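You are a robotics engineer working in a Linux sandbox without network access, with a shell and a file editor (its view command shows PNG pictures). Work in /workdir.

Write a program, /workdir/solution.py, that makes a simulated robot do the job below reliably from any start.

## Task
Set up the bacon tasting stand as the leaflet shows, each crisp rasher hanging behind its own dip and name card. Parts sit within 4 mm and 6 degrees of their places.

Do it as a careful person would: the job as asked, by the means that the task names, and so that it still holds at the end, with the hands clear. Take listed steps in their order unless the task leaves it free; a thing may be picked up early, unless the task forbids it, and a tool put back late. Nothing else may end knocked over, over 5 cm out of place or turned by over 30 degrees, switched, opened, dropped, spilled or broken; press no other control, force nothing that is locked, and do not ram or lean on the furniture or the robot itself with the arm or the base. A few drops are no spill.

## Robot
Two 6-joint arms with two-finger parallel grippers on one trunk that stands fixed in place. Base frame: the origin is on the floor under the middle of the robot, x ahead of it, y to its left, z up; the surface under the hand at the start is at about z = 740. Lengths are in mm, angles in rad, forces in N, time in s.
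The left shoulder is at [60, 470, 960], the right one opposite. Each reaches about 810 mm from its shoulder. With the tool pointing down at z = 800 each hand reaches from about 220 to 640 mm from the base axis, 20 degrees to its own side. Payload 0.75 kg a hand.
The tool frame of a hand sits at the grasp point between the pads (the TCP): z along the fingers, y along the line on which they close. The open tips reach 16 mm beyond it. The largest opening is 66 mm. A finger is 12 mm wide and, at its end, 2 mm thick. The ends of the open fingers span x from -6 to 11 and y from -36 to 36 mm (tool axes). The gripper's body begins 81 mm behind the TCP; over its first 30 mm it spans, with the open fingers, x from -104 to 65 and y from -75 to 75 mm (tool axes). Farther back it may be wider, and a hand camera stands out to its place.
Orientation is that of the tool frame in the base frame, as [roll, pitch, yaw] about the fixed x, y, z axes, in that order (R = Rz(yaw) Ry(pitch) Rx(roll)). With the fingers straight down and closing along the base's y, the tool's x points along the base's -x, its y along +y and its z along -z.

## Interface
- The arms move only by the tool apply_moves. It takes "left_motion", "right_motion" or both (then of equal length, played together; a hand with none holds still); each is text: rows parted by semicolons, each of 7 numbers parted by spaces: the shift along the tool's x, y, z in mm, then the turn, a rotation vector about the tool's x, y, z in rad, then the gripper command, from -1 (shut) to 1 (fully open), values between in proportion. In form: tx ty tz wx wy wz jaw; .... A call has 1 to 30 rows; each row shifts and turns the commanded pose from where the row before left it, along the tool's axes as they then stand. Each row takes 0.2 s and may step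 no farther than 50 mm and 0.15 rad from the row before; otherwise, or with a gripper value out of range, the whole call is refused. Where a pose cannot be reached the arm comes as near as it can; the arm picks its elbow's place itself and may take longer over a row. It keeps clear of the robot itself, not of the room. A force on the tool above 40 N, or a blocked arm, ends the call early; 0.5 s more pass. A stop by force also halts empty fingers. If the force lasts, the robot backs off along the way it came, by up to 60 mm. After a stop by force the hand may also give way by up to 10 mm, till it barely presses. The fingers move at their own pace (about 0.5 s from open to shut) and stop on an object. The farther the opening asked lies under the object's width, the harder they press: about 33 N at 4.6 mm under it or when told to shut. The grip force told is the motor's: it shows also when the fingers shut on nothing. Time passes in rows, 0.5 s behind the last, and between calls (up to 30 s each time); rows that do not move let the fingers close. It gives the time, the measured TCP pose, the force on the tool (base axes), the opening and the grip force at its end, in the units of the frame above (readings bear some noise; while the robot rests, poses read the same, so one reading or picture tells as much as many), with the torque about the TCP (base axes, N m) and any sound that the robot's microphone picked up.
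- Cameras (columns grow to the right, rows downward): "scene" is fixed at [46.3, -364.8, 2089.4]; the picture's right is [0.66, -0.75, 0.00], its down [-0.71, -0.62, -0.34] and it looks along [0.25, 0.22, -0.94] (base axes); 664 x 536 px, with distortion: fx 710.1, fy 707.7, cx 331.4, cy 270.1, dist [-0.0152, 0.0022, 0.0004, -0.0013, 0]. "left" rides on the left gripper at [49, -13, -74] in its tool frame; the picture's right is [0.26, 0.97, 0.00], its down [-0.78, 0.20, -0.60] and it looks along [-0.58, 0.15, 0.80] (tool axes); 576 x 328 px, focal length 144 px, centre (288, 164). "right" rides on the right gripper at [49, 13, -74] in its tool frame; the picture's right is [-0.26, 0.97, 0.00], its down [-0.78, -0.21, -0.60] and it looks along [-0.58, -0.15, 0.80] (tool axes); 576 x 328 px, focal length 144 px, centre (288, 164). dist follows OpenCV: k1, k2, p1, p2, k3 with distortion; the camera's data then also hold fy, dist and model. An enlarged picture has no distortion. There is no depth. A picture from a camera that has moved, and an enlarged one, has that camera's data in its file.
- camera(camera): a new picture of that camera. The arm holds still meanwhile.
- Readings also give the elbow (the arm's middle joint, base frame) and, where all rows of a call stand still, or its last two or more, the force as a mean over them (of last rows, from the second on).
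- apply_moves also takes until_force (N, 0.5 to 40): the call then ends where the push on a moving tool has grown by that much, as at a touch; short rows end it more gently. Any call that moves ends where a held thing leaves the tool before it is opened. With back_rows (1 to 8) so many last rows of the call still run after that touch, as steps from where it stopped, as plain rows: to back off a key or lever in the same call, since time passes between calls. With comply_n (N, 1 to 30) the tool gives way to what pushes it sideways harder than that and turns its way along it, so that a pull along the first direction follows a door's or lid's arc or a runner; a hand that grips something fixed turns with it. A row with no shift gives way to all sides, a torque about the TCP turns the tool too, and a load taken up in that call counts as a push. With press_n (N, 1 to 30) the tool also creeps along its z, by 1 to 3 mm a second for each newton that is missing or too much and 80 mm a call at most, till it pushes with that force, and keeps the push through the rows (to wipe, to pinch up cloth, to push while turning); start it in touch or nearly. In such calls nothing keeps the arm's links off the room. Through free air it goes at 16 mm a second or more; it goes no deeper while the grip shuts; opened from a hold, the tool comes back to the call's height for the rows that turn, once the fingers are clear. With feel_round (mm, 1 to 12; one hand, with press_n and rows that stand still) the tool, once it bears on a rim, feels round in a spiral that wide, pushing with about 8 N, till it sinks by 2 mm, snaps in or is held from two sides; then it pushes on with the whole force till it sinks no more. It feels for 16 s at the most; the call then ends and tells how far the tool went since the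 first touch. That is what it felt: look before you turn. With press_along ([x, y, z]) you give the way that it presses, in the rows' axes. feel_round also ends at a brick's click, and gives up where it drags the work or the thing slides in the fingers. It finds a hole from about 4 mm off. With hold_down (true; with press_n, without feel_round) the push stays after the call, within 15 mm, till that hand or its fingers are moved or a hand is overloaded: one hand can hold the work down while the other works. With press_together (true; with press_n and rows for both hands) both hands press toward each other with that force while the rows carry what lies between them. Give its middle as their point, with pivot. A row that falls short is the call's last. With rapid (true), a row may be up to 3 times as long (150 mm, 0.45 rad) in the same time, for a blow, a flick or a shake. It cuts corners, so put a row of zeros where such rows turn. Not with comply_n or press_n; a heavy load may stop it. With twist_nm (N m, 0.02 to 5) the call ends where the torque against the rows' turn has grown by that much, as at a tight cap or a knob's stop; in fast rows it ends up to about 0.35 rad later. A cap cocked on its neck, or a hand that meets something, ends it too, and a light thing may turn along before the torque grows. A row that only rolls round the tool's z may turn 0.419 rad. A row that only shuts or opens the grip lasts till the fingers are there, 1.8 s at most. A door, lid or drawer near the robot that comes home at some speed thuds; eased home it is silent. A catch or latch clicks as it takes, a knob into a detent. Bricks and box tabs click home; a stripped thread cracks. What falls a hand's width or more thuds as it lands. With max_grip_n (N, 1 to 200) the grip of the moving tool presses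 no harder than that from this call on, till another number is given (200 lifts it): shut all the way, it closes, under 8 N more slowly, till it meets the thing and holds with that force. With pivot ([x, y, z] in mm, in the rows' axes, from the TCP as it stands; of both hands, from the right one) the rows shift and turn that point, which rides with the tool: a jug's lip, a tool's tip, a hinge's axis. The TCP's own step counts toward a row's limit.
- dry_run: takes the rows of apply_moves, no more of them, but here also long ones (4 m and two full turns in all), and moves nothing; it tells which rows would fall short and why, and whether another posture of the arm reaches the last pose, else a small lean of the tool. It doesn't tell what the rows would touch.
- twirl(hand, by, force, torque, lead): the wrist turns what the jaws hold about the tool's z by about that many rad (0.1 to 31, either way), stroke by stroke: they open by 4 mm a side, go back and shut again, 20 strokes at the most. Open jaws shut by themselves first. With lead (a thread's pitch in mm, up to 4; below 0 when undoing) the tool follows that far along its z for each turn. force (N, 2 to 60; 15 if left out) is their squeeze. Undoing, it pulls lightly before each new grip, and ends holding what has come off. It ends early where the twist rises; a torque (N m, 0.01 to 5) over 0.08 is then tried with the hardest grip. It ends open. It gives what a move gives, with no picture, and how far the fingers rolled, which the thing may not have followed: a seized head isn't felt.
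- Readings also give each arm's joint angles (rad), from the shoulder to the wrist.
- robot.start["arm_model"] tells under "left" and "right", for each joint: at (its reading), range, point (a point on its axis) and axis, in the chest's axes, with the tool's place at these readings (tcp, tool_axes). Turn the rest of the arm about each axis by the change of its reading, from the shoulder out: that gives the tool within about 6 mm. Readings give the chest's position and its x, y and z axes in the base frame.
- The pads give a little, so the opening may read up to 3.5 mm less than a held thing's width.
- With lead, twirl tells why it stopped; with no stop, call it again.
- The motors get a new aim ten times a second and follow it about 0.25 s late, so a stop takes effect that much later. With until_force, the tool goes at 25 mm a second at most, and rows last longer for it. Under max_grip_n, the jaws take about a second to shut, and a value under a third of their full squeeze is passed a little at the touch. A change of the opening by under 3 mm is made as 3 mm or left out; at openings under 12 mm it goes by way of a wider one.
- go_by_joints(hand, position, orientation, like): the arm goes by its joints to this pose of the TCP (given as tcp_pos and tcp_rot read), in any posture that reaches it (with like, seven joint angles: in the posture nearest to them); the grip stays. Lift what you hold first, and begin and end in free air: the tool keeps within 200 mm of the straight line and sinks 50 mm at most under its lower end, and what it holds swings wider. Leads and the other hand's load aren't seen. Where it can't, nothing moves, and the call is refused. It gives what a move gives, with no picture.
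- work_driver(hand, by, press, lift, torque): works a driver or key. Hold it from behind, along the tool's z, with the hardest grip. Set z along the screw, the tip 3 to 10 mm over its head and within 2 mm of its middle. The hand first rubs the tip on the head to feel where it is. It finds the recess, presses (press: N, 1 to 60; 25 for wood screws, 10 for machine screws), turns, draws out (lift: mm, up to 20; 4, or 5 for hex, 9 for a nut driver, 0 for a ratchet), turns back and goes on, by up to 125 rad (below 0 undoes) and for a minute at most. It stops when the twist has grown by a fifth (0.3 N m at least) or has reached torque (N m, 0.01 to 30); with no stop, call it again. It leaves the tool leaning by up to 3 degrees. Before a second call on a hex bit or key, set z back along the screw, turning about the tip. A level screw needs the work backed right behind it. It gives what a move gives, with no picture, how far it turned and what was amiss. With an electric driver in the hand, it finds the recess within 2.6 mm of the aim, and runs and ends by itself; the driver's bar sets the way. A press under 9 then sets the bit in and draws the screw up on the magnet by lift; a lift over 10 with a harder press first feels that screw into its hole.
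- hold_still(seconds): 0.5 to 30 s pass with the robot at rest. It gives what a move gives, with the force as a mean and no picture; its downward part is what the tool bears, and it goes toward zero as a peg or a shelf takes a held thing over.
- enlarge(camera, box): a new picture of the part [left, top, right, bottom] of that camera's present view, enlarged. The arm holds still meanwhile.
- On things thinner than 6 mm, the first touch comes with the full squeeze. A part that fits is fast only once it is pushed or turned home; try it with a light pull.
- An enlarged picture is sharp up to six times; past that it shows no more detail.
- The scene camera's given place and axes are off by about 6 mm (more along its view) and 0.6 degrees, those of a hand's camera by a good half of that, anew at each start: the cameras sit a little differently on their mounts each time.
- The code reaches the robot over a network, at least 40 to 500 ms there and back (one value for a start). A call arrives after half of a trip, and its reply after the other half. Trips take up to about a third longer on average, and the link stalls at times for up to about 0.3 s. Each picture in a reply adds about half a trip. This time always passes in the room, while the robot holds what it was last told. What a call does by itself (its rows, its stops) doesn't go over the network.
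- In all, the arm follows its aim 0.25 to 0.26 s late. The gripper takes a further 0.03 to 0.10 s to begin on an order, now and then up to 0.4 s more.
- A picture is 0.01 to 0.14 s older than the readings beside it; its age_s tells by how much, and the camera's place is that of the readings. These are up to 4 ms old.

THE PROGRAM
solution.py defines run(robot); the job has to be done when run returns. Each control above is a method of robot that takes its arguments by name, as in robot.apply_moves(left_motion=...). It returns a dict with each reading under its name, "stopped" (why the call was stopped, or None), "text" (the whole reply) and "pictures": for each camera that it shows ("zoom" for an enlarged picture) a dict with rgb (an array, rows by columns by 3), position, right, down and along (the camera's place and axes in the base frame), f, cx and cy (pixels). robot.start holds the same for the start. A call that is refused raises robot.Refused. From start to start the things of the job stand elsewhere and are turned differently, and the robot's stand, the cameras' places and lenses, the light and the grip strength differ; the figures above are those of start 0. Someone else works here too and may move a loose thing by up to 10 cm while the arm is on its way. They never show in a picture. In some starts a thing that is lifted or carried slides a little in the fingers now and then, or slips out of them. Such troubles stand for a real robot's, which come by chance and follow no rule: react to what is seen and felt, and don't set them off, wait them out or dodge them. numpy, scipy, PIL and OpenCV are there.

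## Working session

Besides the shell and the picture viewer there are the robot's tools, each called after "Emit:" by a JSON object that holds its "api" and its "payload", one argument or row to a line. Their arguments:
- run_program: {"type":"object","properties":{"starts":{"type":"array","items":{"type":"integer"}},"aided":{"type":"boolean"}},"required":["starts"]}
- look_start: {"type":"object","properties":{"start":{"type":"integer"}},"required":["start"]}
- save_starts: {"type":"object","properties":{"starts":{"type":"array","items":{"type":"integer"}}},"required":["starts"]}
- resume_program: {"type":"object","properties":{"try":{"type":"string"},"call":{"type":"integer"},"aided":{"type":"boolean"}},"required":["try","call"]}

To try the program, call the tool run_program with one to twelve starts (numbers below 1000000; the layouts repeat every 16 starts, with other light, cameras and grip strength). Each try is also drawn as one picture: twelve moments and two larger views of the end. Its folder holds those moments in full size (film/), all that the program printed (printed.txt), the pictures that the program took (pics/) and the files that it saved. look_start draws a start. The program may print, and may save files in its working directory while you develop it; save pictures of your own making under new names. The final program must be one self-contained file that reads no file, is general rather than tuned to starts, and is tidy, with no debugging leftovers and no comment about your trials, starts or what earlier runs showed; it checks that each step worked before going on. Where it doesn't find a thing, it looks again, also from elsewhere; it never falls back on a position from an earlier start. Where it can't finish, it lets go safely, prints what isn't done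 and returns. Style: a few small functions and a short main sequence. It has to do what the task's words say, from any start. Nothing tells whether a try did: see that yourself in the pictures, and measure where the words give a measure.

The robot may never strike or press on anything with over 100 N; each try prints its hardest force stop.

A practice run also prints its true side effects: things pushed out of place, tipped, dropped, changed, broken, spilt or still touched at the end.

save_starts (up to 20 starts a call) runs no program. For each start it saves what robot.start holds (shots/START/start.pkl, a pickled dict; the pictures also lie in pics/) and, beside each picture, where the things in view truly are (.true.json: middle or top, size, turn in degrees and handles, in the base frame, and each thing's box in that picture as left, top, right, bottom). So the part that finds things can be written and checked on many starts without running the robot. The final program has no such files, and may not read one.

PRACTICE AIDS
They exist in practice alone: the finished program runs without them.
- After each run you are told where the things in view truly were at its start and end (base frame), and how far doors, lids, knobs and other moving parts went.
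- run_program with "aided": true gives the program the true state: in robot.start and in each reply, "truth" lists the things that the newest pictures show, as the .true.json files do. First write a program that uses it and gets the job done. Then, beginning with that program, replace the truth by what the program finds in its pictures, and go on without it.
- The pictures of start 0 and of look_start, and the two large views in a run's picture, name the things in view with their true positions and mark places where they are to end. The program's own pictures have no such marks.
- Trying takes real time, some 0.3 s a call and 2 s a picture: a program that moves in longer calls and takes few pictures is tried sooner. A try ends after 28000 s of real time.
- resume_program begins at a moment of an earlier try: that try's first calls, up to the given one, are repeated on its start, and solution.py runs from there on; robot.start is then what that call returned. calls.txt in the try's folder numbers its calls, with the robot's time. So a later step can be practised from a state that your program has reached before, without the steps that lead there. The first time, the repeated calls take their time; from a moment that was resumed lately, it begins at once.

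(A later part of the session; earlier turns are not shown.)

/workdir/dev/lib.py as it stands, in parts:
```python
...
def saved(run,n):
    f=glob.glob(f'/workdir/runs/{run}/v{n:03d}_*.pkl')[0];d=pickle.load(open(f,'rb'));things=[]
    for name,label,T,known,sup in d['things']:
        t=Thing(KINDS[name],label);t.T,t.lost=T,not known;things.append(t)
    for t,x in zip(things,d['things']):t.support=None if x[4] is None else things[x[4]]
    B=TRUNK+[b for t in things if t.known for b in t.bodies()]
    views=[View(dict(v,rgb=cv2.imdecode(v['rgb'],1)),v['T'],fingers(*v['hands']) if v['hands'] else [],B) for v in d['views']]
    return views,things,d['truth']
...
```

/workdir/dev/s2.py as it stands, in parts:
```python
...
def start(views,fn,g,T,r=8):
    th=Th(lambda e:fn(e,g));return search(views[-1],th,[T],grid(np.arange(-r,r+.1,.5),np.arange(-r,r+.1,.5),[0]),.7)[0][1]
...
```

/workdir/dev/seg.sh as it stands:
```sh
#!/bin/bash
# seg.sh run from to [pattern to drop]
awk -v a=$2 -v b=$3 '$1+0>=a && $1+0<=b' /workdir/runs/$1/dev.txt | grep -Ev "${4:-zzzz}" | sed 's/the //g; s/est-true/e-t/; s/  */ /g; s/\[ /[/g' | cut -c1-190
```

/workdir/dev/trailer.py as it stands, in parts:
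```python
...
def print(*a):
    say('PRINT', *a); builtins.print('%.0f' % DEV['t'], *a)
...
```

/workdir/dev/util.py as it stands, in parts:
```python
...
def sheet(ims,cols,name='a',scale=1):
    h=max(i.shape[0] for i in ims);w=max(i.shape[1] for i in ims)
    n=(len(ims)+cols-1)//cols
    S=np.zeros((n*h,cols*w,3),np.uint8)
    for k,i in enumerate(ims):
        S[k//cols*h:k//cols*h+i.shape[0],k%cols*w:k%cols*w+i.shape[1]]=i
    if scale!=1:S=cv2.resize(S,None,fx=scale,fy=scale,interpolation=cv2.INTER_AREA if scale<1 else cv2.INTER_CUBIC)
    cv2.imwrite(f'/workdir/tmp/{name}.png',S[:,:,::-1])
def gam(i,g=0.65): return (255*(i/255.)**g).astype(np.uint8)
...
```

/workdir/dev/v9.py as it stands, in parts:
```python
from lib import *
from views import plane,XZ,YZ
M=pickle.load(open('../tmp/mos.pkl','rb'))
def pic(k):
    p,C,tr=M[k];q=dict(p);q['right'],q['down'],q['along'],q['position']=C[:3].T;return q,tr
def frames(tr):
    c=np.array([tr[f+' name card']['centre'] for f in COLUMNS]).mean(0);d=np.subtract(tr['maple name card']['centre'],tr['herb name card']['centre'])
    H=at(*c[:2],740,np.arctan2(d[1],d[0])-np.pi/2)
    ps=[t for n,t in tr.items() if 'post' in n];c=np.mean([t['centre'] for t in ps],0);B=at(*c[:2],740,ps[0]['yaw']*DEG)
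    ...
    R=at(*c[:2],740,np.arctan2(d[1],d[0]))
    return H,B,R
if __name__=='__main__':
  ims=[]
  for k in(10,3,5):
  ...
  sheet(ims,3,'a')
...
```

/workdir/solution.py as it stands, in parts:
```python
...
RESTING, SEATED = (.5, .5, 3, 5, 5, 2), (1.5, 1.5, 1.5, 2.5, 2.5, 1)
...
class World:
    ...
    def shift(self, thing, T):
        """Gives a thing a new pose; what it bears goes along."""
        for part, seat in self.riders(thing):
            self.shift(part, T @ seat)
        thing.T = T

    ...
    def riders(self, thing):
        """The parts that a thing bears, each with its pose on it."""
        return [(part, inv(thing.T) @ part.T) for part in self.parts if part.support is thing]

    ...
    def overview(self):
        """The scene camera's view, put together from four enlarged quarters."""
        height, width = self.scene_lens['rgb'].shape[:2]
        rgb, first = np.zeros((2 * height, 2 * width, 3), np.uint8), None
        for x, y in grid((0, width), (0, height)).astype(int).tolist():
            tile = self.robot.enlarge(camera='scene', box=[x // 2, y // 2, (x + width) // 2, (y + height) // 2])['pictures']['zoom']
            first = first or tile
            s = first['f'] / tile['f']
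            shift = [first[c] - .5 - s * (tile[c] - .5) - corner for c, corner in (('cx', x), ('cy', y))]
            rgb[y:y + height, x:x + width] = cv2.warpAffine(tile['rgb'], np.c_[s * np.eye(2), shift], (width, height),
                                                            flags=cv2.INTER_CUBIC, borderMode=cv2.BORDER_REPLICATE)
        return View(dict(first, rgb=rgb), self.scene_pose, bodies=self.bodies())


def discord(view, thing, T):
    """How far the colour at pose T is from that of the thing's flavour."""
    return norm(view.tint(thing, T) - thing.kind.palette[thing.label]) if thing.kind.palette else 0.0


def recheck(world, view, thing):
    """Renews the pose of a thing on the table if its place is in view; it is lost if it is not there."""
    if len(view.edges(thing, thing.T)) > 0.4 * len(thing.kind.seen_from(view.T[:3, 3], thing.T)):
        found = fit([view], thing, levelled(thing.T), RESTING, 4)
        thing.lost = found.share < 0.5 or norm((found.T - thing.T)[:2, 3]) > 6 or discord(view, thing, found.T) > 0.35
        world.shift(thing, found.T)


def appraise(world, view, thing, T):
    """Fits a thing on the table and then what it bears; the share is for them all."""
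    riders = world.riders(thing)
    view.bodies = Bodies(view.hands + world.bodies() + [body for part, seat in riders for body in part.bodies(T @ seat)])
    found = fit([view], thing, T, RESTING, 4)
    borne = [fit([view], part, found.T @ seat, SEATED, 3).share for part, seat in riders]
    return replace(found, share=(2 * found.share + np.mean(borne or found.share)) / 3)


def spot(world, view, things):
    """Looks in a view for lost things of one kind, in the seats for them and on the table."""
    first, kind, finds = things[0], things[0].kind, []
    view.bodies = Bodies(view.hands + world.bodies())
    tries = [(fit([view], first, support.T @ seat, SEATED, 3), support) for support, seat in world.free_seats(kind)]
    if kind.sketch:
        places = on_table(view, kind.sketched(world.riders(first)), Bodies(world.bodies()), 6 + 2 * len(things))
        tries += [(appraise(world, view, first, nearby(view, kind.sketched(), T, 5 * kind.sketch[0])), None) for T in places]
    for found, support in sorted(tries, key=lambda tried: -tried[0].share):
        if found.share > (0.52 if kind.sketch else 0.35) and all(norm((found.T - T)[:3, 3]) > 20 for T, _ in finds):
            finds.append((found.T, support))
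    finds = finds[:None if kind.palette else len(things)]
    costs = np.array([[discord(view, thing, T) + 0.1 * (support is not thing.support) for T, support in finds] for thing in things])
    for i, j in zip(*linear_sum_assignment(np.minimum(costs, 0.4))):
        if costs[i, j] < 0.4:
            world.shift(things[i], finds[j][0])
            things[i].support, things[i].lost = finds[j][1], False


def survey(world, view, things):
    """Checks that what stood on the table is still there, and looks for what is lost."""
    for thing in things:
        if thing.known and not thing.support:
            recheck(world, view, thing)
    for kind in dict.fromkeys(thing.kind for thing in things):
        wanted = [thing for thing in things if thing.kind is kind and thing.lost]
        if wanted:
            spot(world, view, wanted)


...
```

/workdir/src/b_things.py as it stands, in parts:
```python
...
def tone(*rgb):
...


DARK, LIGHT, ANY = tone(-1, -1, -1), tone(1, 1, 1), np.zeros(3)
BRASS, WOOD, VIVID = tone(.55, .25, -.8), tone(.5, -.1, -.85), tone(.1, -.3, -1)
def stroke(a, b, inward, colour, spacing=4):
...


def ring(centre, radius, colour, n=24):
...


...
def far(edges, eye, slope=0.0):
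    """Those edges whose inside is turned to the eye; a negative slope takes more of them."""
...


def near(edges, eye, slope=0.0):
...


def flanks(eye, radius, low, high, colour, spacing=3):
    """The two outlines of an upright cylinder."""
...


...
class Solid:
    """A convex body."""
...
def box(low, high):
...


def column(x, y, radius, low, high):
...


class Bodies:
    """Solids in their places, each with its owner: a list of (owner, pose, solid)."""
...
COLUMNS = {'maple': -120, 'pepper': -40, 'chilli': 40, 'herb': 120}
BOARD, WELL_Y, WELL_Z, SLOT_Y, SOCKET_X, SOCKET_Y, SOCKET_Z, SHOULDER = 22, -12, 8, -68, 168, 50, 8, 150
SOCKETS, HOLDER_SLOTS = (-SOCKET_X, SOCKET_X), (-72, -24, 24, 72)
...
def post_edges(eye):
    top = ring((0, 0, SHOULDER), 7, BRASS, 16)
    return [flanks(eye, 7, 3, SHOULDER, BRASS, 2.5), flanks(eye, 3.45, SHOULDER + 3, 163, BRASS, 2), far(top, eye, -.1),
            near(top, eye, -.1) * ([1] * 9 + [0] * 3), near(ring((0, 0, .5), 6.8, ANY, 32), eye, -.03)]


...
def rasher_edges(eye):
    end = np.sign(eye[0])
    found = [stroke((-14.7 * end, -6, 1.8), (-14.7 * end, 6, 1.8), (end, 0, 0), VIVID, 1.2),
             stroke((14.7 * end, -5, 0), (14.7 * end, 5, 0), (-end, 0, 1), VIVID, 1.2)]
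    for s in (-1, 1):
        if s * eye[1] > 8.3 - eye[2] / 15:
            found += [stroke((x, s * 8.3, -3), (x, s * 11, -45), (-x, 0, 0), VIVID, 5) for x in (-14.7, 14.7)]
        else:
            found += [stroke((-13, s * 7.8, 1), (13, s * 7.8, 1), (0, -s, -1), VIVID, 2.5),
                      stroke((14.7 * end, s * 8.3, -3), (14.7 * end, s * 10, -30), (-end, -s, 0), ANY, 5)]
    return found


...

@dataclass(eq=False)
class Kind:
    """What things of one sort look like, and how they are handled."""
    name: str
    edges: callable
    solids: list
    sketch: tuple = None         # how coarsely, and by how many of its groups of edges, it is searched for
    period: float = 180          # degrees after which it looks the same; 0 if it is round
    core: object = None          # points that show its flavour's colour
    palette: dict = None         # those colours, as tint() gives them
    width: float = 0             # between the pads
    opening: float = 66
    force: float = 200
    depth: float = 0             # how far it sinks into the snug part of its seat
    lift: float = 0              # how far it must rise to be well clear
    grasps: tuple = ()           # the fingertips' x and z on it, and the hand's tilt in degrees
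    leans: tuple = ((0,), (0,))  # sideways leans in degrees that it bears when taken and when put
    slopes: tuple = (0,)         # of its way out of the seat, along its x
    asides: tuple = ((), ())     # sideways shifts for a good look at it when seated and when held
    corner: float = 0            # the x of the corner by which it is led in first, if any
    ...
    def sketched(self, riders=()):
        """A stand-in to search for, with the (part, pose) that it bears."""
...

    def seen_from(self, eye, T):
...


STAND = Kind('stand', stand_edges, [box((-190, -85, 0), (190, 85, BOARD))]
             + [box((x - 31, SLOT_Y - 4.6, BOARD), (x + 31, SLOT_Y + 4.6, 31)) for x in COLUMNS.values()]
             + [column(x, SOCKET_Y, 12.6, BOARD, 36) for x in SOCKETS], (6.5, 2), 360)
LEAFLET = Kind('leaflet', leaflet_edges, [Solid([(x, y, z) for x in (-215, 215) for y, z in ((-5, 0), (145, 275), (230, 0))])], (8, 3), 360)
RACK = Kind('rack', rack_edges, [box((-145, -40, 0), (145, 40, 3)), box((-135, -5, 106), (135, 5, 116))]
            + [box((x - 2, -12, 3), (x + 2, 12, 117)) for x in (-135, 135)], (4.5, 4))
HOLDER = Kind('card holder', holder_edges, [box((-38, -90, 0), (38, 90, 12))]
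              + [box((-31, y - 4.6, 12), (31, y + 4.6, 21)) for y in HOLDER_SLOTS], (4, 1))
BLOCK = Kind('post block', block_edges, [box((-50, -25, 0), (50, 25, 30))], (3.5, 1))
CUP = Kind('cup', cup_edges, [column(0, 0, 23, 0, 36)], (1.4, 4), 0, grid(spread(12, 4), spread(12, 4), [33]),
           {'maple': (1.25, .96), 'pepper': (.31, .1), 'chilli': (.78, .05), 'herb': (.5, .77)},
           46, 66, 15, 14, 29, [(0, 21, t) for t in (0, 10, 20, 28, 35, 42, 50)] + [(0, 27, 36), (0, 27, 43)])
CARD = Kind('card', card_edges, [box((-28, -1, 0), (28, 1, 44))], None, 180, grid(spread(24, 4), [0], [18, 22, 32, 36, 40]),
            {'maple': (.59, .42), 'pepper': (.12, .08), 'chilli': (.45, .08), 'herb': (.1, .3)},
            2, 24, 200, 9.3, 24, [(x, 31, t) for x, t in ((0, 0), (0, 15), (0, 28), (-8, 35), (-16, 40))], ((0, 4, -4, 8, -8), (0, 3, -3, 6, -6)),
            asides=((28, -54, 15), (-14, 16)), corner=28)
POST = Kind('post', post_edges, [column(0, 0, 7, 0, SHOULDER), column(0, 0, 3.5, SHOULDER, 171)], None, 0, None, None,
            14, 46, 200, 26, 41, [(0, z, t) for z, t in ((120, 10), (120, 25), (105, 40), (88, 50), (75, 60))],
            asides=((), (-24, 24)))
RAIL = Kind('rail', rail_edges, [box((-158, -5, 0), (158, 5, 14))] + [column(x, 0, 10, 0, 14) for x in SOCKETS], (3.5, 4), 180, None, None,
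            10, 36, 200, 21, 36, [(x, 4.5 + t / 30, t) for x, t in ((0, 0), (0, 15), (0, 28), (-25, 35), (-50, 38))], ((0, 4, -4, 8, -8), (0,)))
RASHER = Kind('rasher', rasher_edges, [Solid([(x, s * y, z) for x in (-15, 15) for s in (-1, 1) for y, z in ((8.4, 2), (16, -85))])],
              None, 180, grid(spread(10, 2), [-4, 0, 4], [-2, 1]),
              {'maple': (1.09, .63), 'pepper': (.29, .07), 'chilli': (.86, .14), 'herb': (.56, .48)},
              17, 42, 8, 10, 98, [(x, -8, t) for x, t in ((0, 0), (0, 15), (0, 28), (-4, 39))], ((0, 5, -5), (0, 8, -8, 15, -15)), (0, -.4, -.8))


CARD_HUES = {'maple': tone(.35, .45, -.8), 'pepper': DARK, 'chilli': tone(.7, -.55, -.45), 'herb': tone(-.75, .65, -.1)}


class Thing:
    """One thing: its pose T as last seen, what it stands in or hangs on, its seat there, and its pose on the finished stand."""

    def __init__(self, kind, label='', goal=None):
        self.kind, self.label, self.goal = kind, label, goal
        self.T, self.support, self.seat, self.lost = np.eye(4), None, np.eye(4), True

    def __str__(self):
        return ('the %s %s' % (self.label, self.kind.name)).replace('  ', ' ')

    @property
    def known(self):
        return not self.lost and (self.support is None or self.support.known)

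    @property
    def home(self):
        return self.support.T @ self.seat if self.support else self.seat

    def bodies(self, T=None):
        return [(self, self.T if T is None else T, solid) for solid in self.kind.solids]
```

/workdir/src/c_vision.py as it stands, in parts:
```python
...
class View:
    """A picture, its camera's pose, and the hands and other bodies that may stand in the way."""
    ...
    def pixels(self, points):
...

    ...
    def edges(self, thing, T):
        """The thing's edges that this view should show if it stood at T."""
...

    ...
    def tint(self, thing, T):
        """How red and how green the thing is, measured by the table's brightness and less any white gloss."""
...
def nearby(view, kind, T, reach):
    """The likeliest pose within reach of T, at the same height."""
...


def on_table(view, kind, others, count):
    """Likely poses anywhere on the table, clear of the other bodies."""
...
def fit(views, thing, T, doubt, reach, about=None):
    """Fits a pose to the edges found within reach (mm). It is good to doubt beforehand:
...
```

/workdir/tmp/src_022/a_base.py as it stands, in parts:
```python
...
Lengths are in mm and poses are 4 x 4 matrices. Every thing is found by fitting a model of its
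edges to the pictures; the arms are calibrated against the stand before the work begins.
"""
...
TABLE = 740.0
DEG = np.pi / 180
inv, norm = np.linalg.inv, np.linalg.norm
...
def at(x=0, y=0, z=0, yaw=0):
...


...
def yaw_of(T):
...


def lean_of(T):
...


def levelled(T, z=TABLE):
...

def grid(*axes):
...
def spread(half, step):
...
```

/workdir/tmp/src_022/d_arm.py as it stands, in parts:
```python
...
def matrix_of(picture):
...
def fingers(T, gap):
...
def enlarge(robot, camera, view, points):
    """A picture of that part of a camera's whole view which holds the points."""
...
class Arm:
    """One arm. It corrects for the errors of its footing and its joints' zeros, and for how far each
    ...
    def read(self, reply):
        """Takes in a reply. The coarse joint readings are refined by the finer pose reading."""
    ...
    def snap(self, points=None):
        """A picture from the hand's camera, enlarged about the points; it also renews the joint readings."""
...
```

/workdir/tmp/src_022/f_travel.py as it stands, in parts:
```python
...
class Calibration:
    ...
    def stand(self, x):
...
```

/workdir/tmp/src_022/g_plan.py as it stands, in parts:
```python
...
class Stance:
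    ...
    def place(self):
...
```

View /workdir/tmp/a.png

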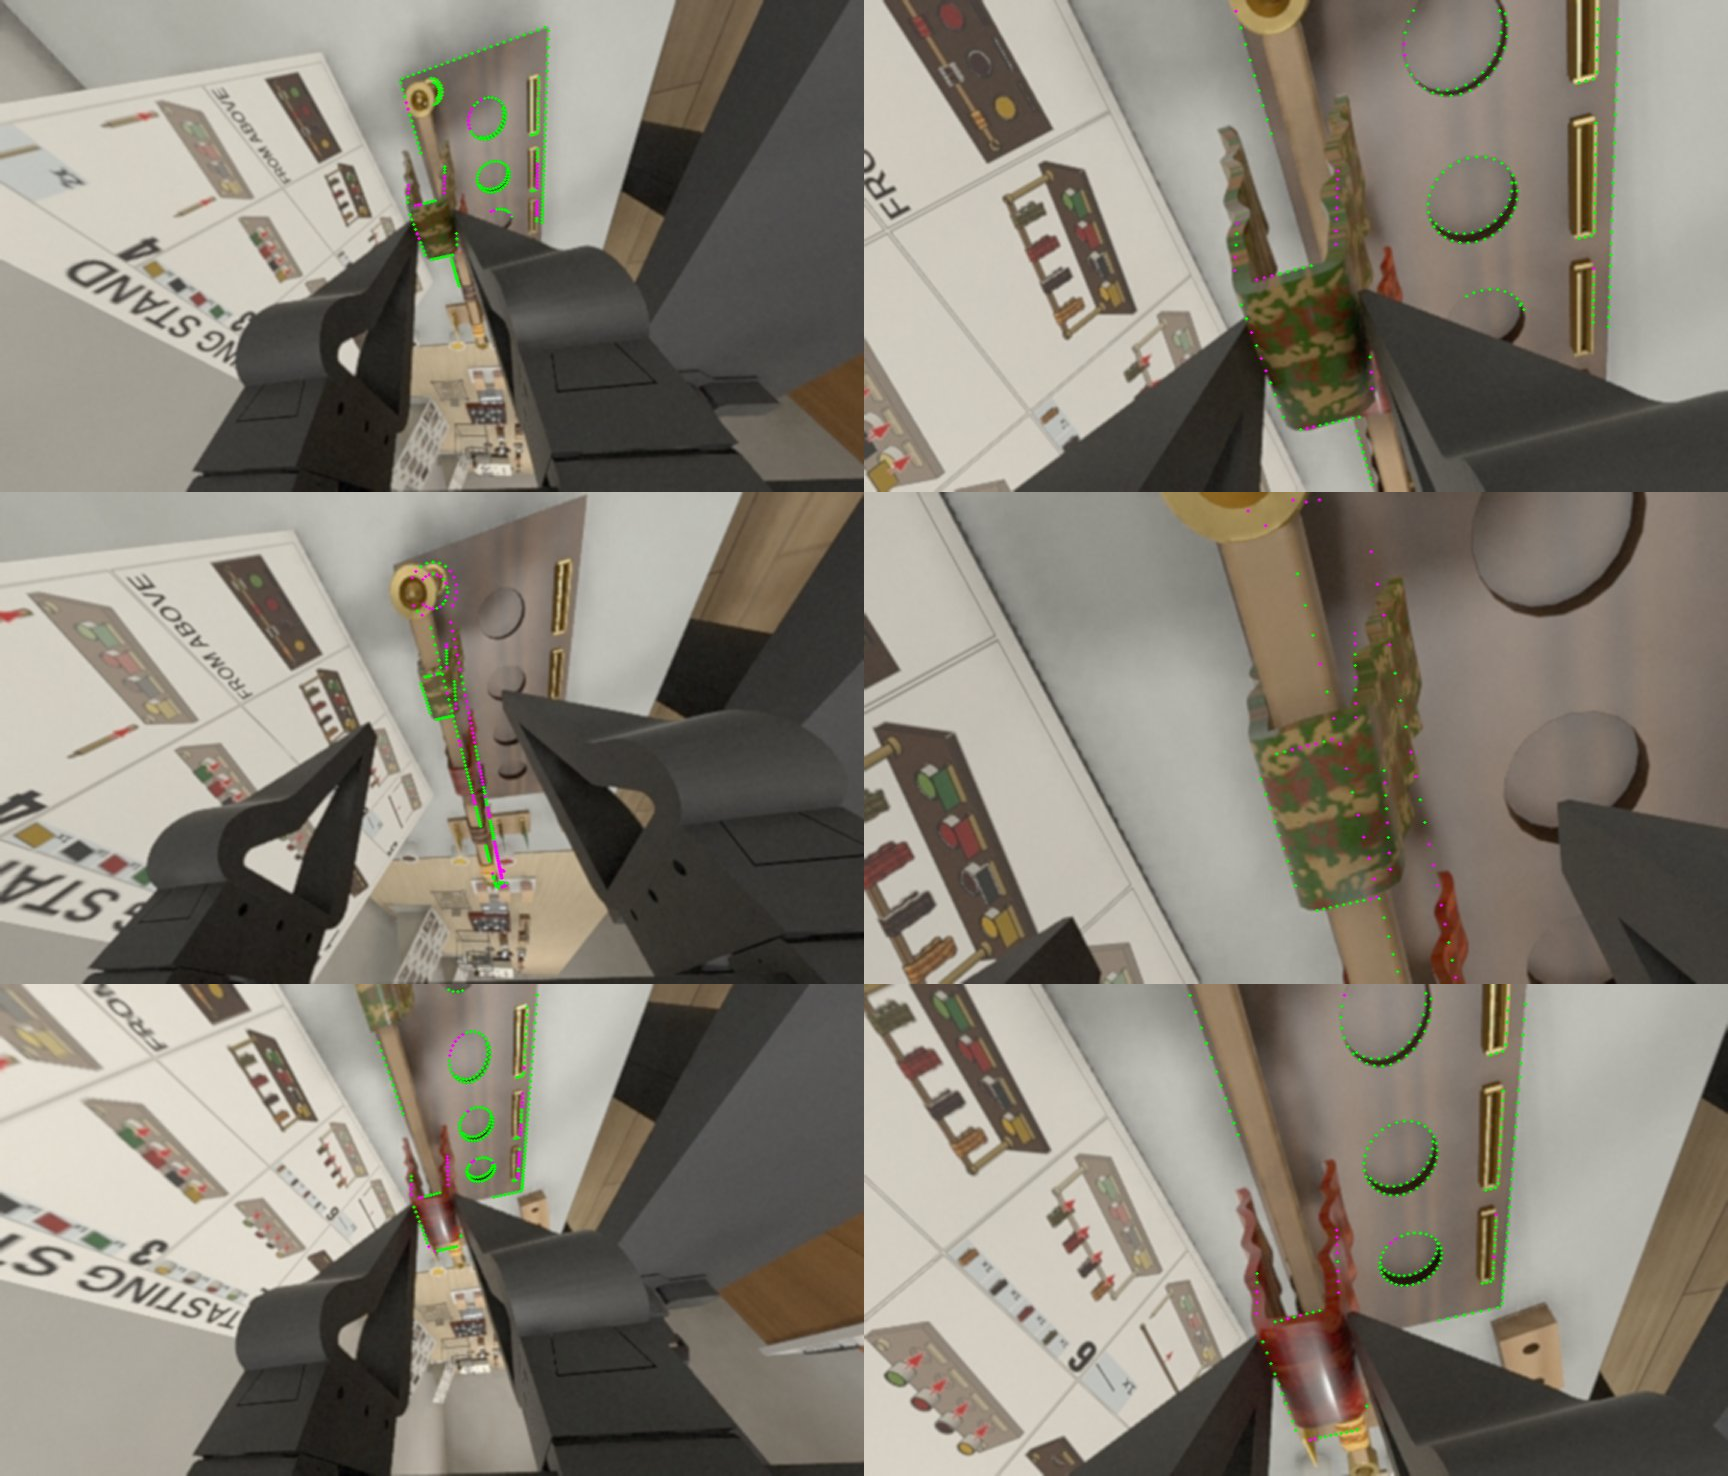

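```bash
cd /workdir && python - <<'EOF'
import re
def sub(f, a, b, n=1):
    s=open(f).read(); assert s.count(a)>=1, (f,a); open(f,'w').write(s.replace(a,b) if n==0 else s.replace(a,b,n))
f='src/b_things.py'
sub(f,'''    top = ring((0, 0, SHOULDER), 7, BRASS, 16)
    return [flanks(eye, 7, 3, SHOULDER, BRASS, 2.5), flanks(eye, 3.45, SHOULDER + 3, 163, BRASS, 2), far(top, eye, -.1),
            near(top, eye, -.1) * ([1] * 9 + [0] * 3), near(ring((0, 0, .5), 6.8, ANY, 32), eye, -.03)]''',
'''    top = ring((0, 0, SHOULDER), 7, BRASS, 24)
    return [flanks(eye, 7, 3, SHOULDER, BRASS, 5), flanks(eye, 3.45, SHOULDER + 3, 163, BRASS, 1.5), far(top, eye, -.1),
            near(top, eye, -.1) * ([1] * 9 + [0] * 3), near(ring((0, 0, .5), 6.8, ANY, 32), eye, -.03)]''')
sub(f,"stroke((-14.7 * end, -6, 1.8), (-14.7 * end, 6, 1.8), (end, 0, 0), VIVID, 1.2)","stroke((-14.7 * end, -5, 2.8), (-14.7 * end, 5, 2.8), (end, 0, 0), VIVID, 1)")
sub(f,"stroke((14.7 * end, -5, 0), (14.7 * end, 5, 0), (-end, 0, 1), VIVID, 1.2)","stroke((14.7 * end, -5, .5), (14.7 * end, 5, .5), (-end, 0, 1), VIVID, 1)")
sub(f,'''    width: float = 0             # between the pads
''','''    slack: tuple = (.5, .5, 3, 5, 5, 2)  # how freely it sits in its seat: turns in degrees, then shifts
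    width: float = 0             # the opening that the fingers read on it
''')
s=open(f).read()
a=s.index("STAND = Kind("); b=s.index("class Thing:")
s=s[:a]+'''STAND = Kind('stand', stand_edges, [box((-190, -85, 0), (190, 85, BOARD))]
             + [box((x - 31, SLOT_Y - 4.6, BOARD), (x + 31, SLOT_Y + 4.6, 31)) for x in COLUMNS.values()]
             + [column(x, SOCKET_Y, 12.6, BOARD, 36) for x in SOCKETS], (6.5, 2), 360, slack=(.3, .3, .4, 1.5, 1.5, 1.2))
LEAFLET = Kind('leaflet', leaflet_edges, [Solid([(x, y, z) for x in (-215, 215) for y, z in ((-5, 0), (145, 275), (230, 0))])], (8, 3), 360)
RACK = Kind('rack', rack_edges, [box((-145, -40, 0), (145, 40, 3)), box((-135, -5, 106), (135, 5, 116))]
            + [box((x - 2, -12, 3), (x + 2, 12, 117)) for x in (-135, 135)], (4.5, 4))
HOLDER = Kind('card holder', holder_edges, [box((-38, -90, 0), (38, 90, 12))]
              + [box((-31, y - 4.6, 12), (31, y + 4.6, 21)) for y in HOLDER_SLOTS], (4, 1))
BLOCK = Kind('post block', block_edges, [box((-50, -25, 0), (50, 25, 30))], (3.5, 1))
CUP = Kind('cup', cup_edges, [column(0, 0, 23, 0, 36)], (1.4, 4), period=0, core=grid(spread(12, 4), spread(12, 4), [33]),
           palette={'maple': (1.25, .96), 'pepper': (.31, .1), 'chilli': (.78, .05), 'herb': (.5, .77)},
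           slack=(.5, .5, .1, 1, 1, .6), width=45, depth=14, lift=29,
           grasps=[(0, 21, t) for t in (0, 10, 20, 28, 35, 42, 50)] + [(0, 27, 36), (0, 27, 43)])
CARD = Kind('card', card_edges, [box((-28, -1, 0), (28, 1, 44))], core=grid(spread(24, 4), [0], [18, 22, 32, 36, 40]),
            palette={'maple': (.59, .42), 'pepper': (.12, .08), 'chilli': (.45, .08), 'herb': (.1, .3)},
            slack=(2, .5, .8, .9, .6, .6), width=1, opening=24, depth=9.3, lift=24, corner=28,
            grasps=[(x, 31, t) for x, t in ((0, 0), (0, 15), (0, 28), (-8, 35), (-16, 40))],
            leans=((0, 4, -4, 8, -8), (0, 3, -3, 6, -6)), asides=((28, -54, 15), (-14, 16)))
POST = Kind('post', post_edges, [column(0, 0, 7, 0, SHOULDER), column(0, 0, 3.5, SHOULDER, 171)], period=0,
            slack=(.5, .5, .1, .6, .6, .6), width=13, opening=46, depth=28, lift=43,
            grasps=[(0, z, t) for z, t in ((100, 10), (100, 25), (92, 40), (85, 50), (75, 60))], asides=((), (-24, 24)))
RAIL = Kind('rail', rail_edges, [box((-158, -5, 0), (158, 5, 14))] + [column(x, 0, 10, 0, 14) for x in SOCKETS], (3.5, 4),
            slack=(1, .2, .6, 2, 2, .5), width=9.2, opening=36, depth=21, lift=36,
            grasps=[(x, 4.5 + t / 30, t) for x, t in ((0, 0), (0, 15), (0, 28), (-25, 35), (-50, 38))], leans=((0, 4, -4, 8, -8), (0,)))
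RASHER = Kind('rasher', rasher_edges, [Solid([(x, s * y, z) for x in (-15, 15) for s in (-1, 1) for y, z in ((8.4, 3), (16, -85))])],
              core=grid(spread(10, 2), [-4, 0, 4], [-2, 1]),
              palette={'maple': (1.09, .63), 'pepper': (.29, .07), 'chilli': (.86, .14), 'herb': (.56, .48)},
              slack=(1.2, .5, 1.5, 2.5, 1.2, .6), width=19.5, opening=42, force=8, depth=-1, lift=98,
              grasps=[(x, -8, t) for x, t in ((0, 0), (0, 15), (0, 28), (-4, 39))],
              leans=((0, 5, -5), (0, 8, -8, 15, -15)), slopes=(0, -.4, -.8))
CARD_HUES = {'maple': tone(.35, .45, -.8), 'pepper': DARK, 'chilli': tone(.7, -.55, -.45), 'herb': tone(-.75, .65, -.1)}


'''+s[b:]
s=s.replace('''    """One thing: its pose T as last seen, what it stands in or hangs on, its seat there, and its pose on the finished stand."""''',
'''    """One thing: its pose T as last seen, its support (None for the table), its seat on that, and its goal on the stand."""''')
s=s.replace('''        return self.support.T @ self.seat if self.support else self.seat

''','''        return self.support.T @ self.seat if self.support else self.seat

    @property
    def slack(self):
        return Kind.slack if self.goal is not None and not self.support else self.kind.slack

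''')
open(f,'w').write(s)
EOF
grep -n "RESTING\|SEATED" src/*.py | cut -c1-150
```

```text
src/e_world.py:7:RESTING, SEATED = (.5, .5, 3, 5, 5, 2), (1.5, 1.5, 1.5, 2.5, 2.5, 1)
src/e_world.py:91:        found = fit([view], thing, levelled(thing.T), RESTING, 4)
src/e_world.py:100:    found = fit([view], thing, T, RESTING, 4)
src/e_world.py:101:    borne = [fit([view], part, found.T @ seat, SEATED, 3).share for part, seat in riders]
src/e_world.py:109:    tries = [(fit([view], first, support.T @ seat, SEATED, 3), support) for support, seat in world.free_seats(kind)]
src/h_work.py:15:    T, doubt = (thing.T, SEATED) if thing.support else (levelled(thing.T, thing.T[2, 3]), RESTING)
```

```bash
cd /workdir && python - <<'EOF'
def sub(f, a, b, n=1):
    s=open(f).read(); assert s.count(a)>=1, (f,a); open(f,'w').write(s.replace(a,b) if n==0 else s.replace(a,b,n))
f='src/b_things.py'
sub(f,"    slack: tuple = (.5, .5, 3, 5, 5, 2)  # how freely it sits in its seat: turns in degrees, then shifts\n","    slack: tuple = RESTING       # how freely it sits in its seat: turns in degrees, then shifts\n")
sub(f,"@dataclass(eq=False)\nclass Kind:","RESTING = (.5, .5, 3, 5, 5, 2)\n\n\n@dataclass(eq=False)\nclass Kind:")
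sub(f,"return Kind.slack if self.goal is not None and not self.support else self.kind.slack","return self.kind.slack if self.support or self.kind is STAND else RESTING")
EOF
cat > src/e_world.py <<'EOF'


# ---------------------------------------------------------------- the table and what is on it

TABLE_TOP = [('table', np.eye(4), box((100, -1200, 0), (1400, 1200, TABLE)))]
TRUNK = [('trunk', np.eye(4), box((-120, -600, 780), (181, 600, 843)))]
RAIL_Z = SOCKET_Z + SHOULDER
HANGING_Z = RAIL_Z + 14


class World:
    def __init__(self, robot):
        self.robot, self.arms = robot, [Arm(robot, 'left'), Arm(robot, 'right')]
        self.scene_lens = robot.start['pictures']['scene']
        self.scene_pose = matrix_of(self.scene_lens)
        self.fixtures = [Thing(kind) for kind in (STAND, LEAFLET, HOLDER, BLOCK, RACK)]
        self.stand, self.leaflet, holder, block, rack = self.fixtures
        self.rail = Thing(RAIL, goal=at(0, SOCKET_Y, RAIL_Z))
        cups, cards, rashers = ([Thing(kind, flavour, at(x, y, z)) for flavour, x in COLUMNS.items()] for kind, y, z in
                                ((CUP, WELL_Y, WELL_Z), (CARD, SLOT_Y, BOARD), (RASHER, SOCKET_Y, HANGING_Z)))
        self.posts = posts = [Thing(POST, label, at(x, SOCKET_Y, SOCKET_Z)) for label, x in zip(('first', 'second'), SOCKETS)]
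        self.steps = [cups, cards, posts, [self.rail], rashers]
        self.parts = sum(self.steps, [])
        self.things = self.fixtures + self.parts
        self.stores = {CARD: [(holder, at(0, y, 12)) for y in HOLDER_SLOTS], POST: [(block, at(x, 0, 4)) for x in (-27, 27)],
                       RASHER: [(rack, at(x, 0, 116)) for x in (-93, -31, 31, 93)]}
        for step in (cards, posts, rashers):
            for part, seat in zip(step, self.stores[step[0].kind]):
                self.rest(part, *seat)
                part.lost = step is not posts

    def bodies(self, *but):
        return TRUNK + [body for thing in self.things if thing.known and thing not in but for body in thing.bodies()]

    def obstacles(self, *but):
        return Bodies(self.bodies(*but) + TABLE_TOP)

    def neighbours(self, part, support):
        """What a part must keep clear of as it leaves a seat on this support."""
        return Bodies(self.bodies(part, support, *{RAIL: self.posts, RASHER: [self.rail]}.get(part.kind, [])))

    def riders(self, thing):
        """The parts that a thing bears, each with its pose on it."""
        return [(part, inv(thing.T) @ part.T) for part in self.parts if part.support is thing]

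    def shift(self, thing, T):
        """Gives a thing a new pose; what it bears goes along."""
        for part, seat in self.riders(thing):
            self.shift(part, T @ seat)
        thing.T = T

    def rest(self, thing, support, seat):
        """Notes that a thing is in this seat."""
        thing.support, thing.seat, thing.lost = support, seat if support else levelled(seat), False
        self.shift(thing, thing.home)

    def free_seats(self, kind):
        """The places that are made for this kind of part and hold none, each as (support, seat)."""
        ready = kind is not RASHER or self.is_placed(self.rail)
        seats = [(self.stand, part.goal) for part in self.parts if part.kind is kind and ready] + self.stores.get(kind, [])
        return [(support, seat) for support, seat in seats if support.known and not any(
            part.known and part.kind is kind and norm((part.T - support.T @ seat)[:3, 3]) < 20 for part in self.parts)]

    def offset(self, part):
        """The part's pose as seen from its place."""
        return inv(self.stand.T @ part.goal) @ part.T

    def is_placed(self, part, within=None):
        """Whether a part is in its place; what hangs aloft has more leeway unless a bound is given."""
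        off, within = self.offset(part), within or (10 if part.kind in (RAIL, RASHER) else 4)
        square = lean_of(off) < 6 * DEG and (not part.kind.period or abs(np.sin(yaw_of(off))) < 6 * DEG)
        return part.known and part.support is self.stand and norm(off[:2, 3]) < within and abs(off[2, 3]) < 3 and square

    def look(self, arm, points=None):
        picture = arm.snap(points)
        return View(picture, arm.tool @ arm.mount, fingers(arm.tool, arm.gap), self.bodies())

    def zoom(self, points):
        """The scene camera's view, enlarged about the points."""
        return View(enlarge(self.robot, 'scene', View(self.scene_lens, self.scene_pose), points), self.scene_pose, bodies=self.bodies())

    def overview(self):
        """The scene camera's view, put together from four enlarged quarters."""
        height, width = self.scene_lens['rgb'].shape[:2]
        rgb, first = np.zeros((2 * height, 2 * width, 3), np.uint8), None
        for x, y in grid((0, width), (0, height)).astype(int).tolist():
            tile = self.robot.enlarge(camera='scene', box=[x // 2, y // 2, (x + width) // 2, (y + height) // 2])['pictures']['zoom']
            first = first or tile
            s = first['f'] / tile['f']
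            shift = [first[c] - .5 - s * (tile[c] - .5) - corner for c, corner in (('cx', x), ('cy', y))]
            rgb[y:y + height, x:x + width] = cv2.warpAffine(tile['rgb'], np.c_[s * np.eye(2), shift], (width, height),
                                                            flags=cv2.INTER_CUBIC, borderMode=cv2.BORDER_REPLICATE)
        return View(dict(first, rgb=rgb), self.scene_pose, bodies=self.bodies())


def discord(view, thing, T):
    """How far the colour at pose T is from that of the thing's flavour."""
    return norm(view.tint(thing, T) - thing.kind.palette[thing.label]) if thing.kind.palette else 0.0


def recheck(world, view, thing):
    """Renews the pose of a thing on the table if its place is in view; it is lost if it is not there."""
    if len(view.edges(thing, thing.home)) > 0.4 * len(thing.kind.seen_from(view.T[:3, 3], thing.home)):
        found = fit([view], thing, thing.home, RESTING, 4)
        if found.share > 0.5 and norm((found.T - thing.home)[:2, 3]) < 6 and discord(view, thing, found.T) < 0.35:
            world.rest(thing, None, found.T)
        else:
            thing.lost = True


def appraise(world, view, thing, T):
    """Fits a thing on the table and then what it bears; the share is for them all."""
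    riders = world.riders(thing)
    view.bodies = Bodies(view.hands + world.bodies() + [body for part, seat in riders for body in part.bodies(T @ seat)])
    found = fit([view], thing, T, RESTING, 4)
    borne = [fit([view], Thing(part.kind), found.T @ seat, ASTRAY, 3).share for part, seat in riders]
    return replace(found, share=(2 * found.share + np.mean(borne or found.share)) / 3)


def spot(world, view, things):
    """Looks in a view for lost things of one kind, in the seats for them and on the table."""
    first, kind, finds = things[0], things[0].kind, []
    view.bodies = Bodies(view.hands + world.bodies())
    tries = [(fit([view], Thing(kind), support.T @ seat, ASTRAY, 3), support, seat) for support, seat in world.free_seats(kind)]
    if kind.sketch:
        for T in on_table(view, kind.sketched(world.riders(first)), Bodies(world.bodies()), 6 + 2 * len(things)):
            found = appraise(world, view, first, nearby(view, kind.sketched(), T, 5 * kind.sketch[0]))
            tries.append((found, None, found.T))
    for found, support, seat in sorted(tries, key=lambda tried: -tried[0].share):
        if found.share > (0.52 if kind.sketch else 0.35) and all(norm((found.T - find[0])[:3, 3]) > 20 for find in finds):
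            finds.append((found.T, support, seat))
    finds = finds[:None if kind.palette else len(things)]
    costs = np.array([[discord(view, thing, T) + 0.1 * (support is not thing.support) for T, support, _ in finds] for thing in things])
    for i, j in zip(*linear_sum_assignment(np.minimum(costs, 0.4))):
        if costs[i, j] < 0.4:
            world.rest(things[i], *finds[j][1:])


def survey(world, view, things):
    """Checks that what stood on the table is still there, and looks for what is lost."""
    for thing in things:
        if thing.known and not thing.support:
            recheck(world, view, thing)
    for kind in dict.fromkeys(thing.kind for thing in things):
        wanted = [thing for thing in things if thing.kind is kind and thing.lost]
        if wanted:
            spot(world, view, wanted)
EOF
sed -i 's/^RESTING = (.5, .5, 3, 5, 5, 2)$/RESTING, ASTRAY = (.5, .5, 3, 5, 5, 2), (1.5, 1.5, 1.5, 2.5, 2.5, 1)/' src/b_things.py
cd dev; grep -n "SURVEY" ../runs/022_start10/dev.txt ../runs/022_start13/dev.txt | cut -c1-200; cat s4.py | head -40; cat t_survey.py
```

```text
../runs/022_start10/dev.txt:1:  19.5 #8 SURVEY v001_survey lost [] 
../runs/022_start10/dev.txt:30: 226.5 #100 SURVEY v002_survey lost [] 
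../runs/022_start10/dev.txt:65: 335.2 #142 SURVEY v006_survey lost ['the herb cup'] 
../runs/022_start10/dev.txt:71: 344.0 #144 SURVEY v007_survey lost ['the herb cup']
../runs/022_start10/dev.txt:72: 357.4 #147 SURVEY v008_survey lost ['the herb cup']
../runs/022_start10/dev.txt:73: 372.4 #151 SURVEY v009_survey lost ['the herb cup']
../runs/022_start10/dev.txt:74: 388.9 #156 SURVEY v010_survey lost ['the herb cup']
../runs/022_start10/dev.txt:75: 406.7 #161 SURVEY v011_survey lost ['the herb cup']
../runs/022_start10/dev.txt:76: 425.4 #166 SURVEY v012_survey lost ['the herb cup']
../runs/022_start10/dev.txt:82: 458.4 #178 SURVEY v014_survey lost ['the herb cup'] 
../runs/022_start10/dev.txt:88: 467.1 #180 SURVEY v015_survey lost ['the herb cup']
../runs/022_start10/dev.txt:89: 480.2 #183 SURVEY v016_survey lost ['the herb cup']
../runs/022_start10/dev.txt:90: 495.5 #187 SURVEY v017_survey lost ['the herb cup']
../runs/022_start10/dev.txt:91: 512.0 #192 SURVEY v018_survey lost ['the herb cup']
../runs/022_start10/dev.txt:92: 529.7 #197 SURVEY v019_survey lost ['the herb cup']
../runs/022_start10/dev.txt:93: 548.2 #202 SURVEY v020_survey lost ['the herb cup']
../runs/022_start10/dev.txt:190: 782.9 #306 SURVEY v032_survey lost ['the herb cup', 'the herb card'] 
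../runs/022_start10/dev.txt:196: 791.7 #308 SURVEY v033_survey lost ['the herb cup', 'the herb card']
../runs/022_start10/dev.txt:197: 804.9 #311 SURVEY v034_survey lost ['the herb cup']
../runs/022_start10/dev.txt:198: 819.8 #315 SURVEY v035_survey lost ['the herb cup']
../runs/022_start10/dev.txt:199: 836.3 #320 SURVEY v036_survey lost ['the herb cup']
../runs/022_start10/dev.txt:200: 854.0 #325 SURVEY v037_survey lost [] 
../runs/022_start10/dev.txt:299:1019.9 #411 SURVEY v049_survey lost ['the herb cup', 'the herb card'] 
../runs/022_start10/dev.txt:305:1028.5 #413 SURVEY v050_survey lost ['the herb cup', 'the herb card']
../runs/022_start10/dev.txt:306:1042.2 #416 SURVEY v051_survey lost ['the herb cup', 'the herb card']
../runs/022_start10/dev.txt:307:1057.3 #420 SURVEY v052_survey lost ['the herb cup', 'the herb card']
../runs/022_start10/dev.txt:308:1073.5 #425 SURVEY v053_survey lost ['the herb cup', 'the herb card']
../runs/022_start10/dev.txt:309:1091.3 #430 SURVEY v054_survey lost ['the herb card'] 
../runs/022_start10/dev.txt:311:1110.4 #435 SURVEY v055_survey lost ['the herb card']
../runs/022_start13/dev.txt:1:  20.6 #8 SURVEY v001_survey lost ['the herb cup'] 
../runs/022_start13/dev.txt:29: 228.5 #96 SURVEY v002_survey lost ['the herb cup'] 
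../runs/022_start13/dev.txt:35: 244.1 #98 SURVEY v003_survey lost ['the herb cup']
../runs/022_start13/dev.txt:36: 257.9 #101 SURVEY v004_survey lost ['the herb cup']
../runs/022_start13/dev.txt:37: 273.5 #105 SURVEY v005_survey lost [] 
../runs/022_start13/dev.txt:279: 713.1 #315 SURVEY v036_survey lost [] 
../runs/022_start13/dev.txt:345: 835.7 #364 SURVEY v045_survey lost [] 
from lib import *
M=pickle.load(open('../tmp/mos.pkl','rb'))
from v9 import frames
def P(t,dz=0): return at(*t['centre'][:2],t['foot_top_z'][0]+dz,t['yaw']*DEG)
NAMES={CUP:dict(maple='mustard cup',pepper='barbecue sauce cup',chilli='ketchup cup',herb='herb dip cup'),CARD:{f:f+' name card' for f in COLUMNS},RASHER:{f:'crisp %s rasher'%f for f in COLUMNS}}
def TT(kind,label,T):
    t=Thing(kind,label);t.T=T;t.lost=False;return t
def truth_things(k):
    tr=M[k][2];H,B,R=frames(tr);L=[TT(STAND,'',P(tr['walnut tasting stand'])),TT(HOLDER,'',H),TT(BLOCK,'',B),TT(RACK,'',R),TT(RAIL,'',P(tr['bacon rail']))]
    for kind,N in NAMES.items():L+=[TT(kind,f,P(tr[n],85*(kind is RASHER))) for f,n in N.items() if n in tr]
    return L+[TT(POST,'',P(t)) for n,t in tr.items() if 'post' in n]
if __name__=='__main__':
  res={};ims=[]
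  for k in M:
    L=truth_things(k);v=View(M[k][0],M[k][1],[b for t in L for b in t.bodies()])
    for t in L:
        if t.kind is STAND:continue
        sh,T=fit([v],t,t.T,(.5,.5,1.5,2,2,.7),2.5);d=(inv(t.T)@T)[:3,3]
        res.setdefault((t.kind.name,t.label),[]).append(np.r_[sh,d,v.tint(t,T) if t.kind.palette else [0]*3])
        if t.kind in(RASHER,CARD) and k in(0,13,10) and t.label in('pepper','maple'):ims.append(crop(v,t,T,(280,280)))
  for n,r in res.items():
    r=np.array(r);print(n,'share %.2f %.2f'%(r[:,0].min(),r[:,0].mean()),r[:,1:4].mean(0),r[:,1:4].std(0),'tint',r[:,4:].min(0),r[:,4:].mean(0),r[:,4:].max(0))
  sheet(ims,6)
from s4 import *
import sys
class Rob:
    def __init__(s,k):s.start=pickle.load(open(f'../shots/{k}/start.pkl','rb'))
for k in M:
    if str(k) not in sys.argv[1:]:continue
    w=World(Rob(k));rng=np.random.default_rng(k);v=View(M[k][0],at(*rng.normal(0,1.5,3))@M[k][1]);t0=time.time();survey(w,v,w.things);t1=time.time()-t0
    L=truth_things(k);msg=''
    for t in w.things:
        if not t.known:msg+=' MISSING '+str(t);continue
        c=[norm((t.T-u.T)[:3,3]) for u in L if u.kind is t.kind and (u.label==t.label or t.kind is POST)]
        if c and min(c)>6:msg+=' %s off %.0f'%(t,min(c))
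    v.bodies=Bodies(w.bodies())
    print(k,'%.1fs'%t1,msg,'gone:',[str(t) for t in w.things if t.known and not t.support and gone(v,t)],'discord %.2f'%max(discord(v,t,t.T) for t in w.things if t.known),flush=True)
    pickle.dump(w.fixtures[1].T,open('../tmp/leaf%d.pkl'%k,'wb'))
    sheet([crop(v,t,t.T,(300,300),label=str(t)[4:]) for t in w.things[2:5]+w.steps[1]+w.steps[4][:2] if t.known],9,'s%d'%k)
```

```bash
cd /workdir/dev && ./seg.sh 022_start10 226 460 'move z|fit ' | cut -c1-170; cat > k1.py <<'EOF'
from lib import *
ims=[]
for run,n in (('022_start10',2),('022_start10',6),('022_start13',2)):
    views,things,truth=saved(run,n);v=views[0]
    print(run,n,[(t['name'],t['centre'],t['tilt']) for t in truth if 'cup' in t['name']])
    P=np.array([t['centre'] for t in truth if 'cup' in t['name']],float);u=v.pixels(P);lo=np.maximum(u.min(0)-70,0).astype(int);hi=(u.max(0)+70).astype(int)
    im=gam(np.clip(v.rgb,0,255))[lo[1]:hi[1],lo[0]:hi[0]];ims.append(cv2.resize(im,None,fx=1.3,fy=1.3))
sheet(ims,3)
EOF
python k1.py
```

```text
 226.5 #100 SURVEY v002_survey lost [] 
 226.5 #100 TAKE herb cup left corner 0 tilt 20 lean 0 slope 0.0 cost 1.7 at [664.9 248. 739.1] on None cpu 77
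 248.3 #104 inspect herb cup v003_inspect_herb_cup e-t [1.1 -2.1 1.5] yaw 0.0 tilt 0 off [-431.8 198.1 -5.9] lean 0.3
 258.4 #109 PUT herb cup left corner 0 tilt 20 lean 0 slope 0.0 cost 0.8 at [290. -30. 740.] on None
 264.9 #112 hold gap 45.1 e-t [1.3 -1.5 0.3] yaw 0.0 tilt 1 
 272.6 #116 insert True (array([-0.4, -0.1, 1.2]), 'e-t [0.6 -2.2 1.2] yaw 0.0 tilt 0')
 279.8 #122 inspect herb cup v004_inspect_herb_cup e-t [1.5 -1.9 0.8] yaw 0.0 tilt 0 off [-167.6 -184.2 -7.6] lean 0.3
 279.8 #122 TAKE herb cup right corner 0 tilt 0 lean 0 slope 0.0 cost 0.0 at [291.6 -29.9 740.8] on None cpu 79
 309.9 #130 inspect herb cup v005_inspect_herb_cup e-t [1.4 -1.8 0.2] yaw 0.0 tilt 0 off [-167.8 -184.4 -8.2] lean 0.2
 318.4 #134 PUT herb cup right corner 0 tilt 0 lean 0 slope 0.0 cost 0.0 at [481.8 -190.7 748.3] on stand
 320.6 #135 REPLY stopped in row 5 (right hand): held thing left tool; commanded pose is now measured one ['heard: thud', 'stopped in row 5 (right hand): held thing left 
 320.6 #135 PRINT right arm was stopped: stopped in row 5 (right hand): held thing left tool; commanded pose is now measured one
 335.2 #142 SURVEY v006_survey lost ['herb cup'] 
 344.0 #144 SURVEY v007_survey lost ['herb cup']
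 357.4 #147 SURVEY v008_survey lost ['herb cup']
 372.4 #151 SURVEY v009_survey lost ['herb cup']
 388.9 #156 SURVEY v010_survey lost ['herb cup']
 406.7 #161 SURVEY v011_survey lost ['herb cup']
 425.4 #166 SURVEY v012_survey lost ['herb cup']
 425.4 #166 TAKE chilli cup left corner 0 tilt 43 lean 0 slope 0.0 cost 1.8 at [563.3 286. 738.6] on None cpu 90
 446.7 #172 inspect chilli cup v013_inspect_chilli_cup e-t [-35.8 -61. -1.4] yaw 0.0 tilt 0 off [-393.5 98.7 -8.9] lean 0.2
 446.7 #172 PRINT chilli cup is not where it was
 458.4 #178 SURVEY v014_survey lost ['herb cup'] 
022_start10 2 [('mustard cup', [452.0, 319.0, 758.0], 0), ('barbecue sauce cup', [656.0, -136.0, 758.0], 0), ('ketchup cup', [561.0, 288.0, 758.0], 0), ('herb dip cup', [663.0, 250.0, 758.0], 0)]
022_start10 6 [('mustard cup', [452.0, 319.0, 758.0], 0), ('barbecue sauce cup', [656.0, -136.0, 758.0], 0), ('ketchup cup', [561.0, 288.0, 758.0], 0), ('herb dip cup', [106.0, -27.0, 158.0], 0)]
022_start13 2 [('mustard cup', [566.0, 302.0, 758.0], 0), ('barbecue sauce cup', [694.0, 273.0, 758.0], 0), ('ketchup cup', [452.0, 318.0, 758.0], 0), ('herb dip cup', [689.0, 137.0, 758.0], 0)]
```

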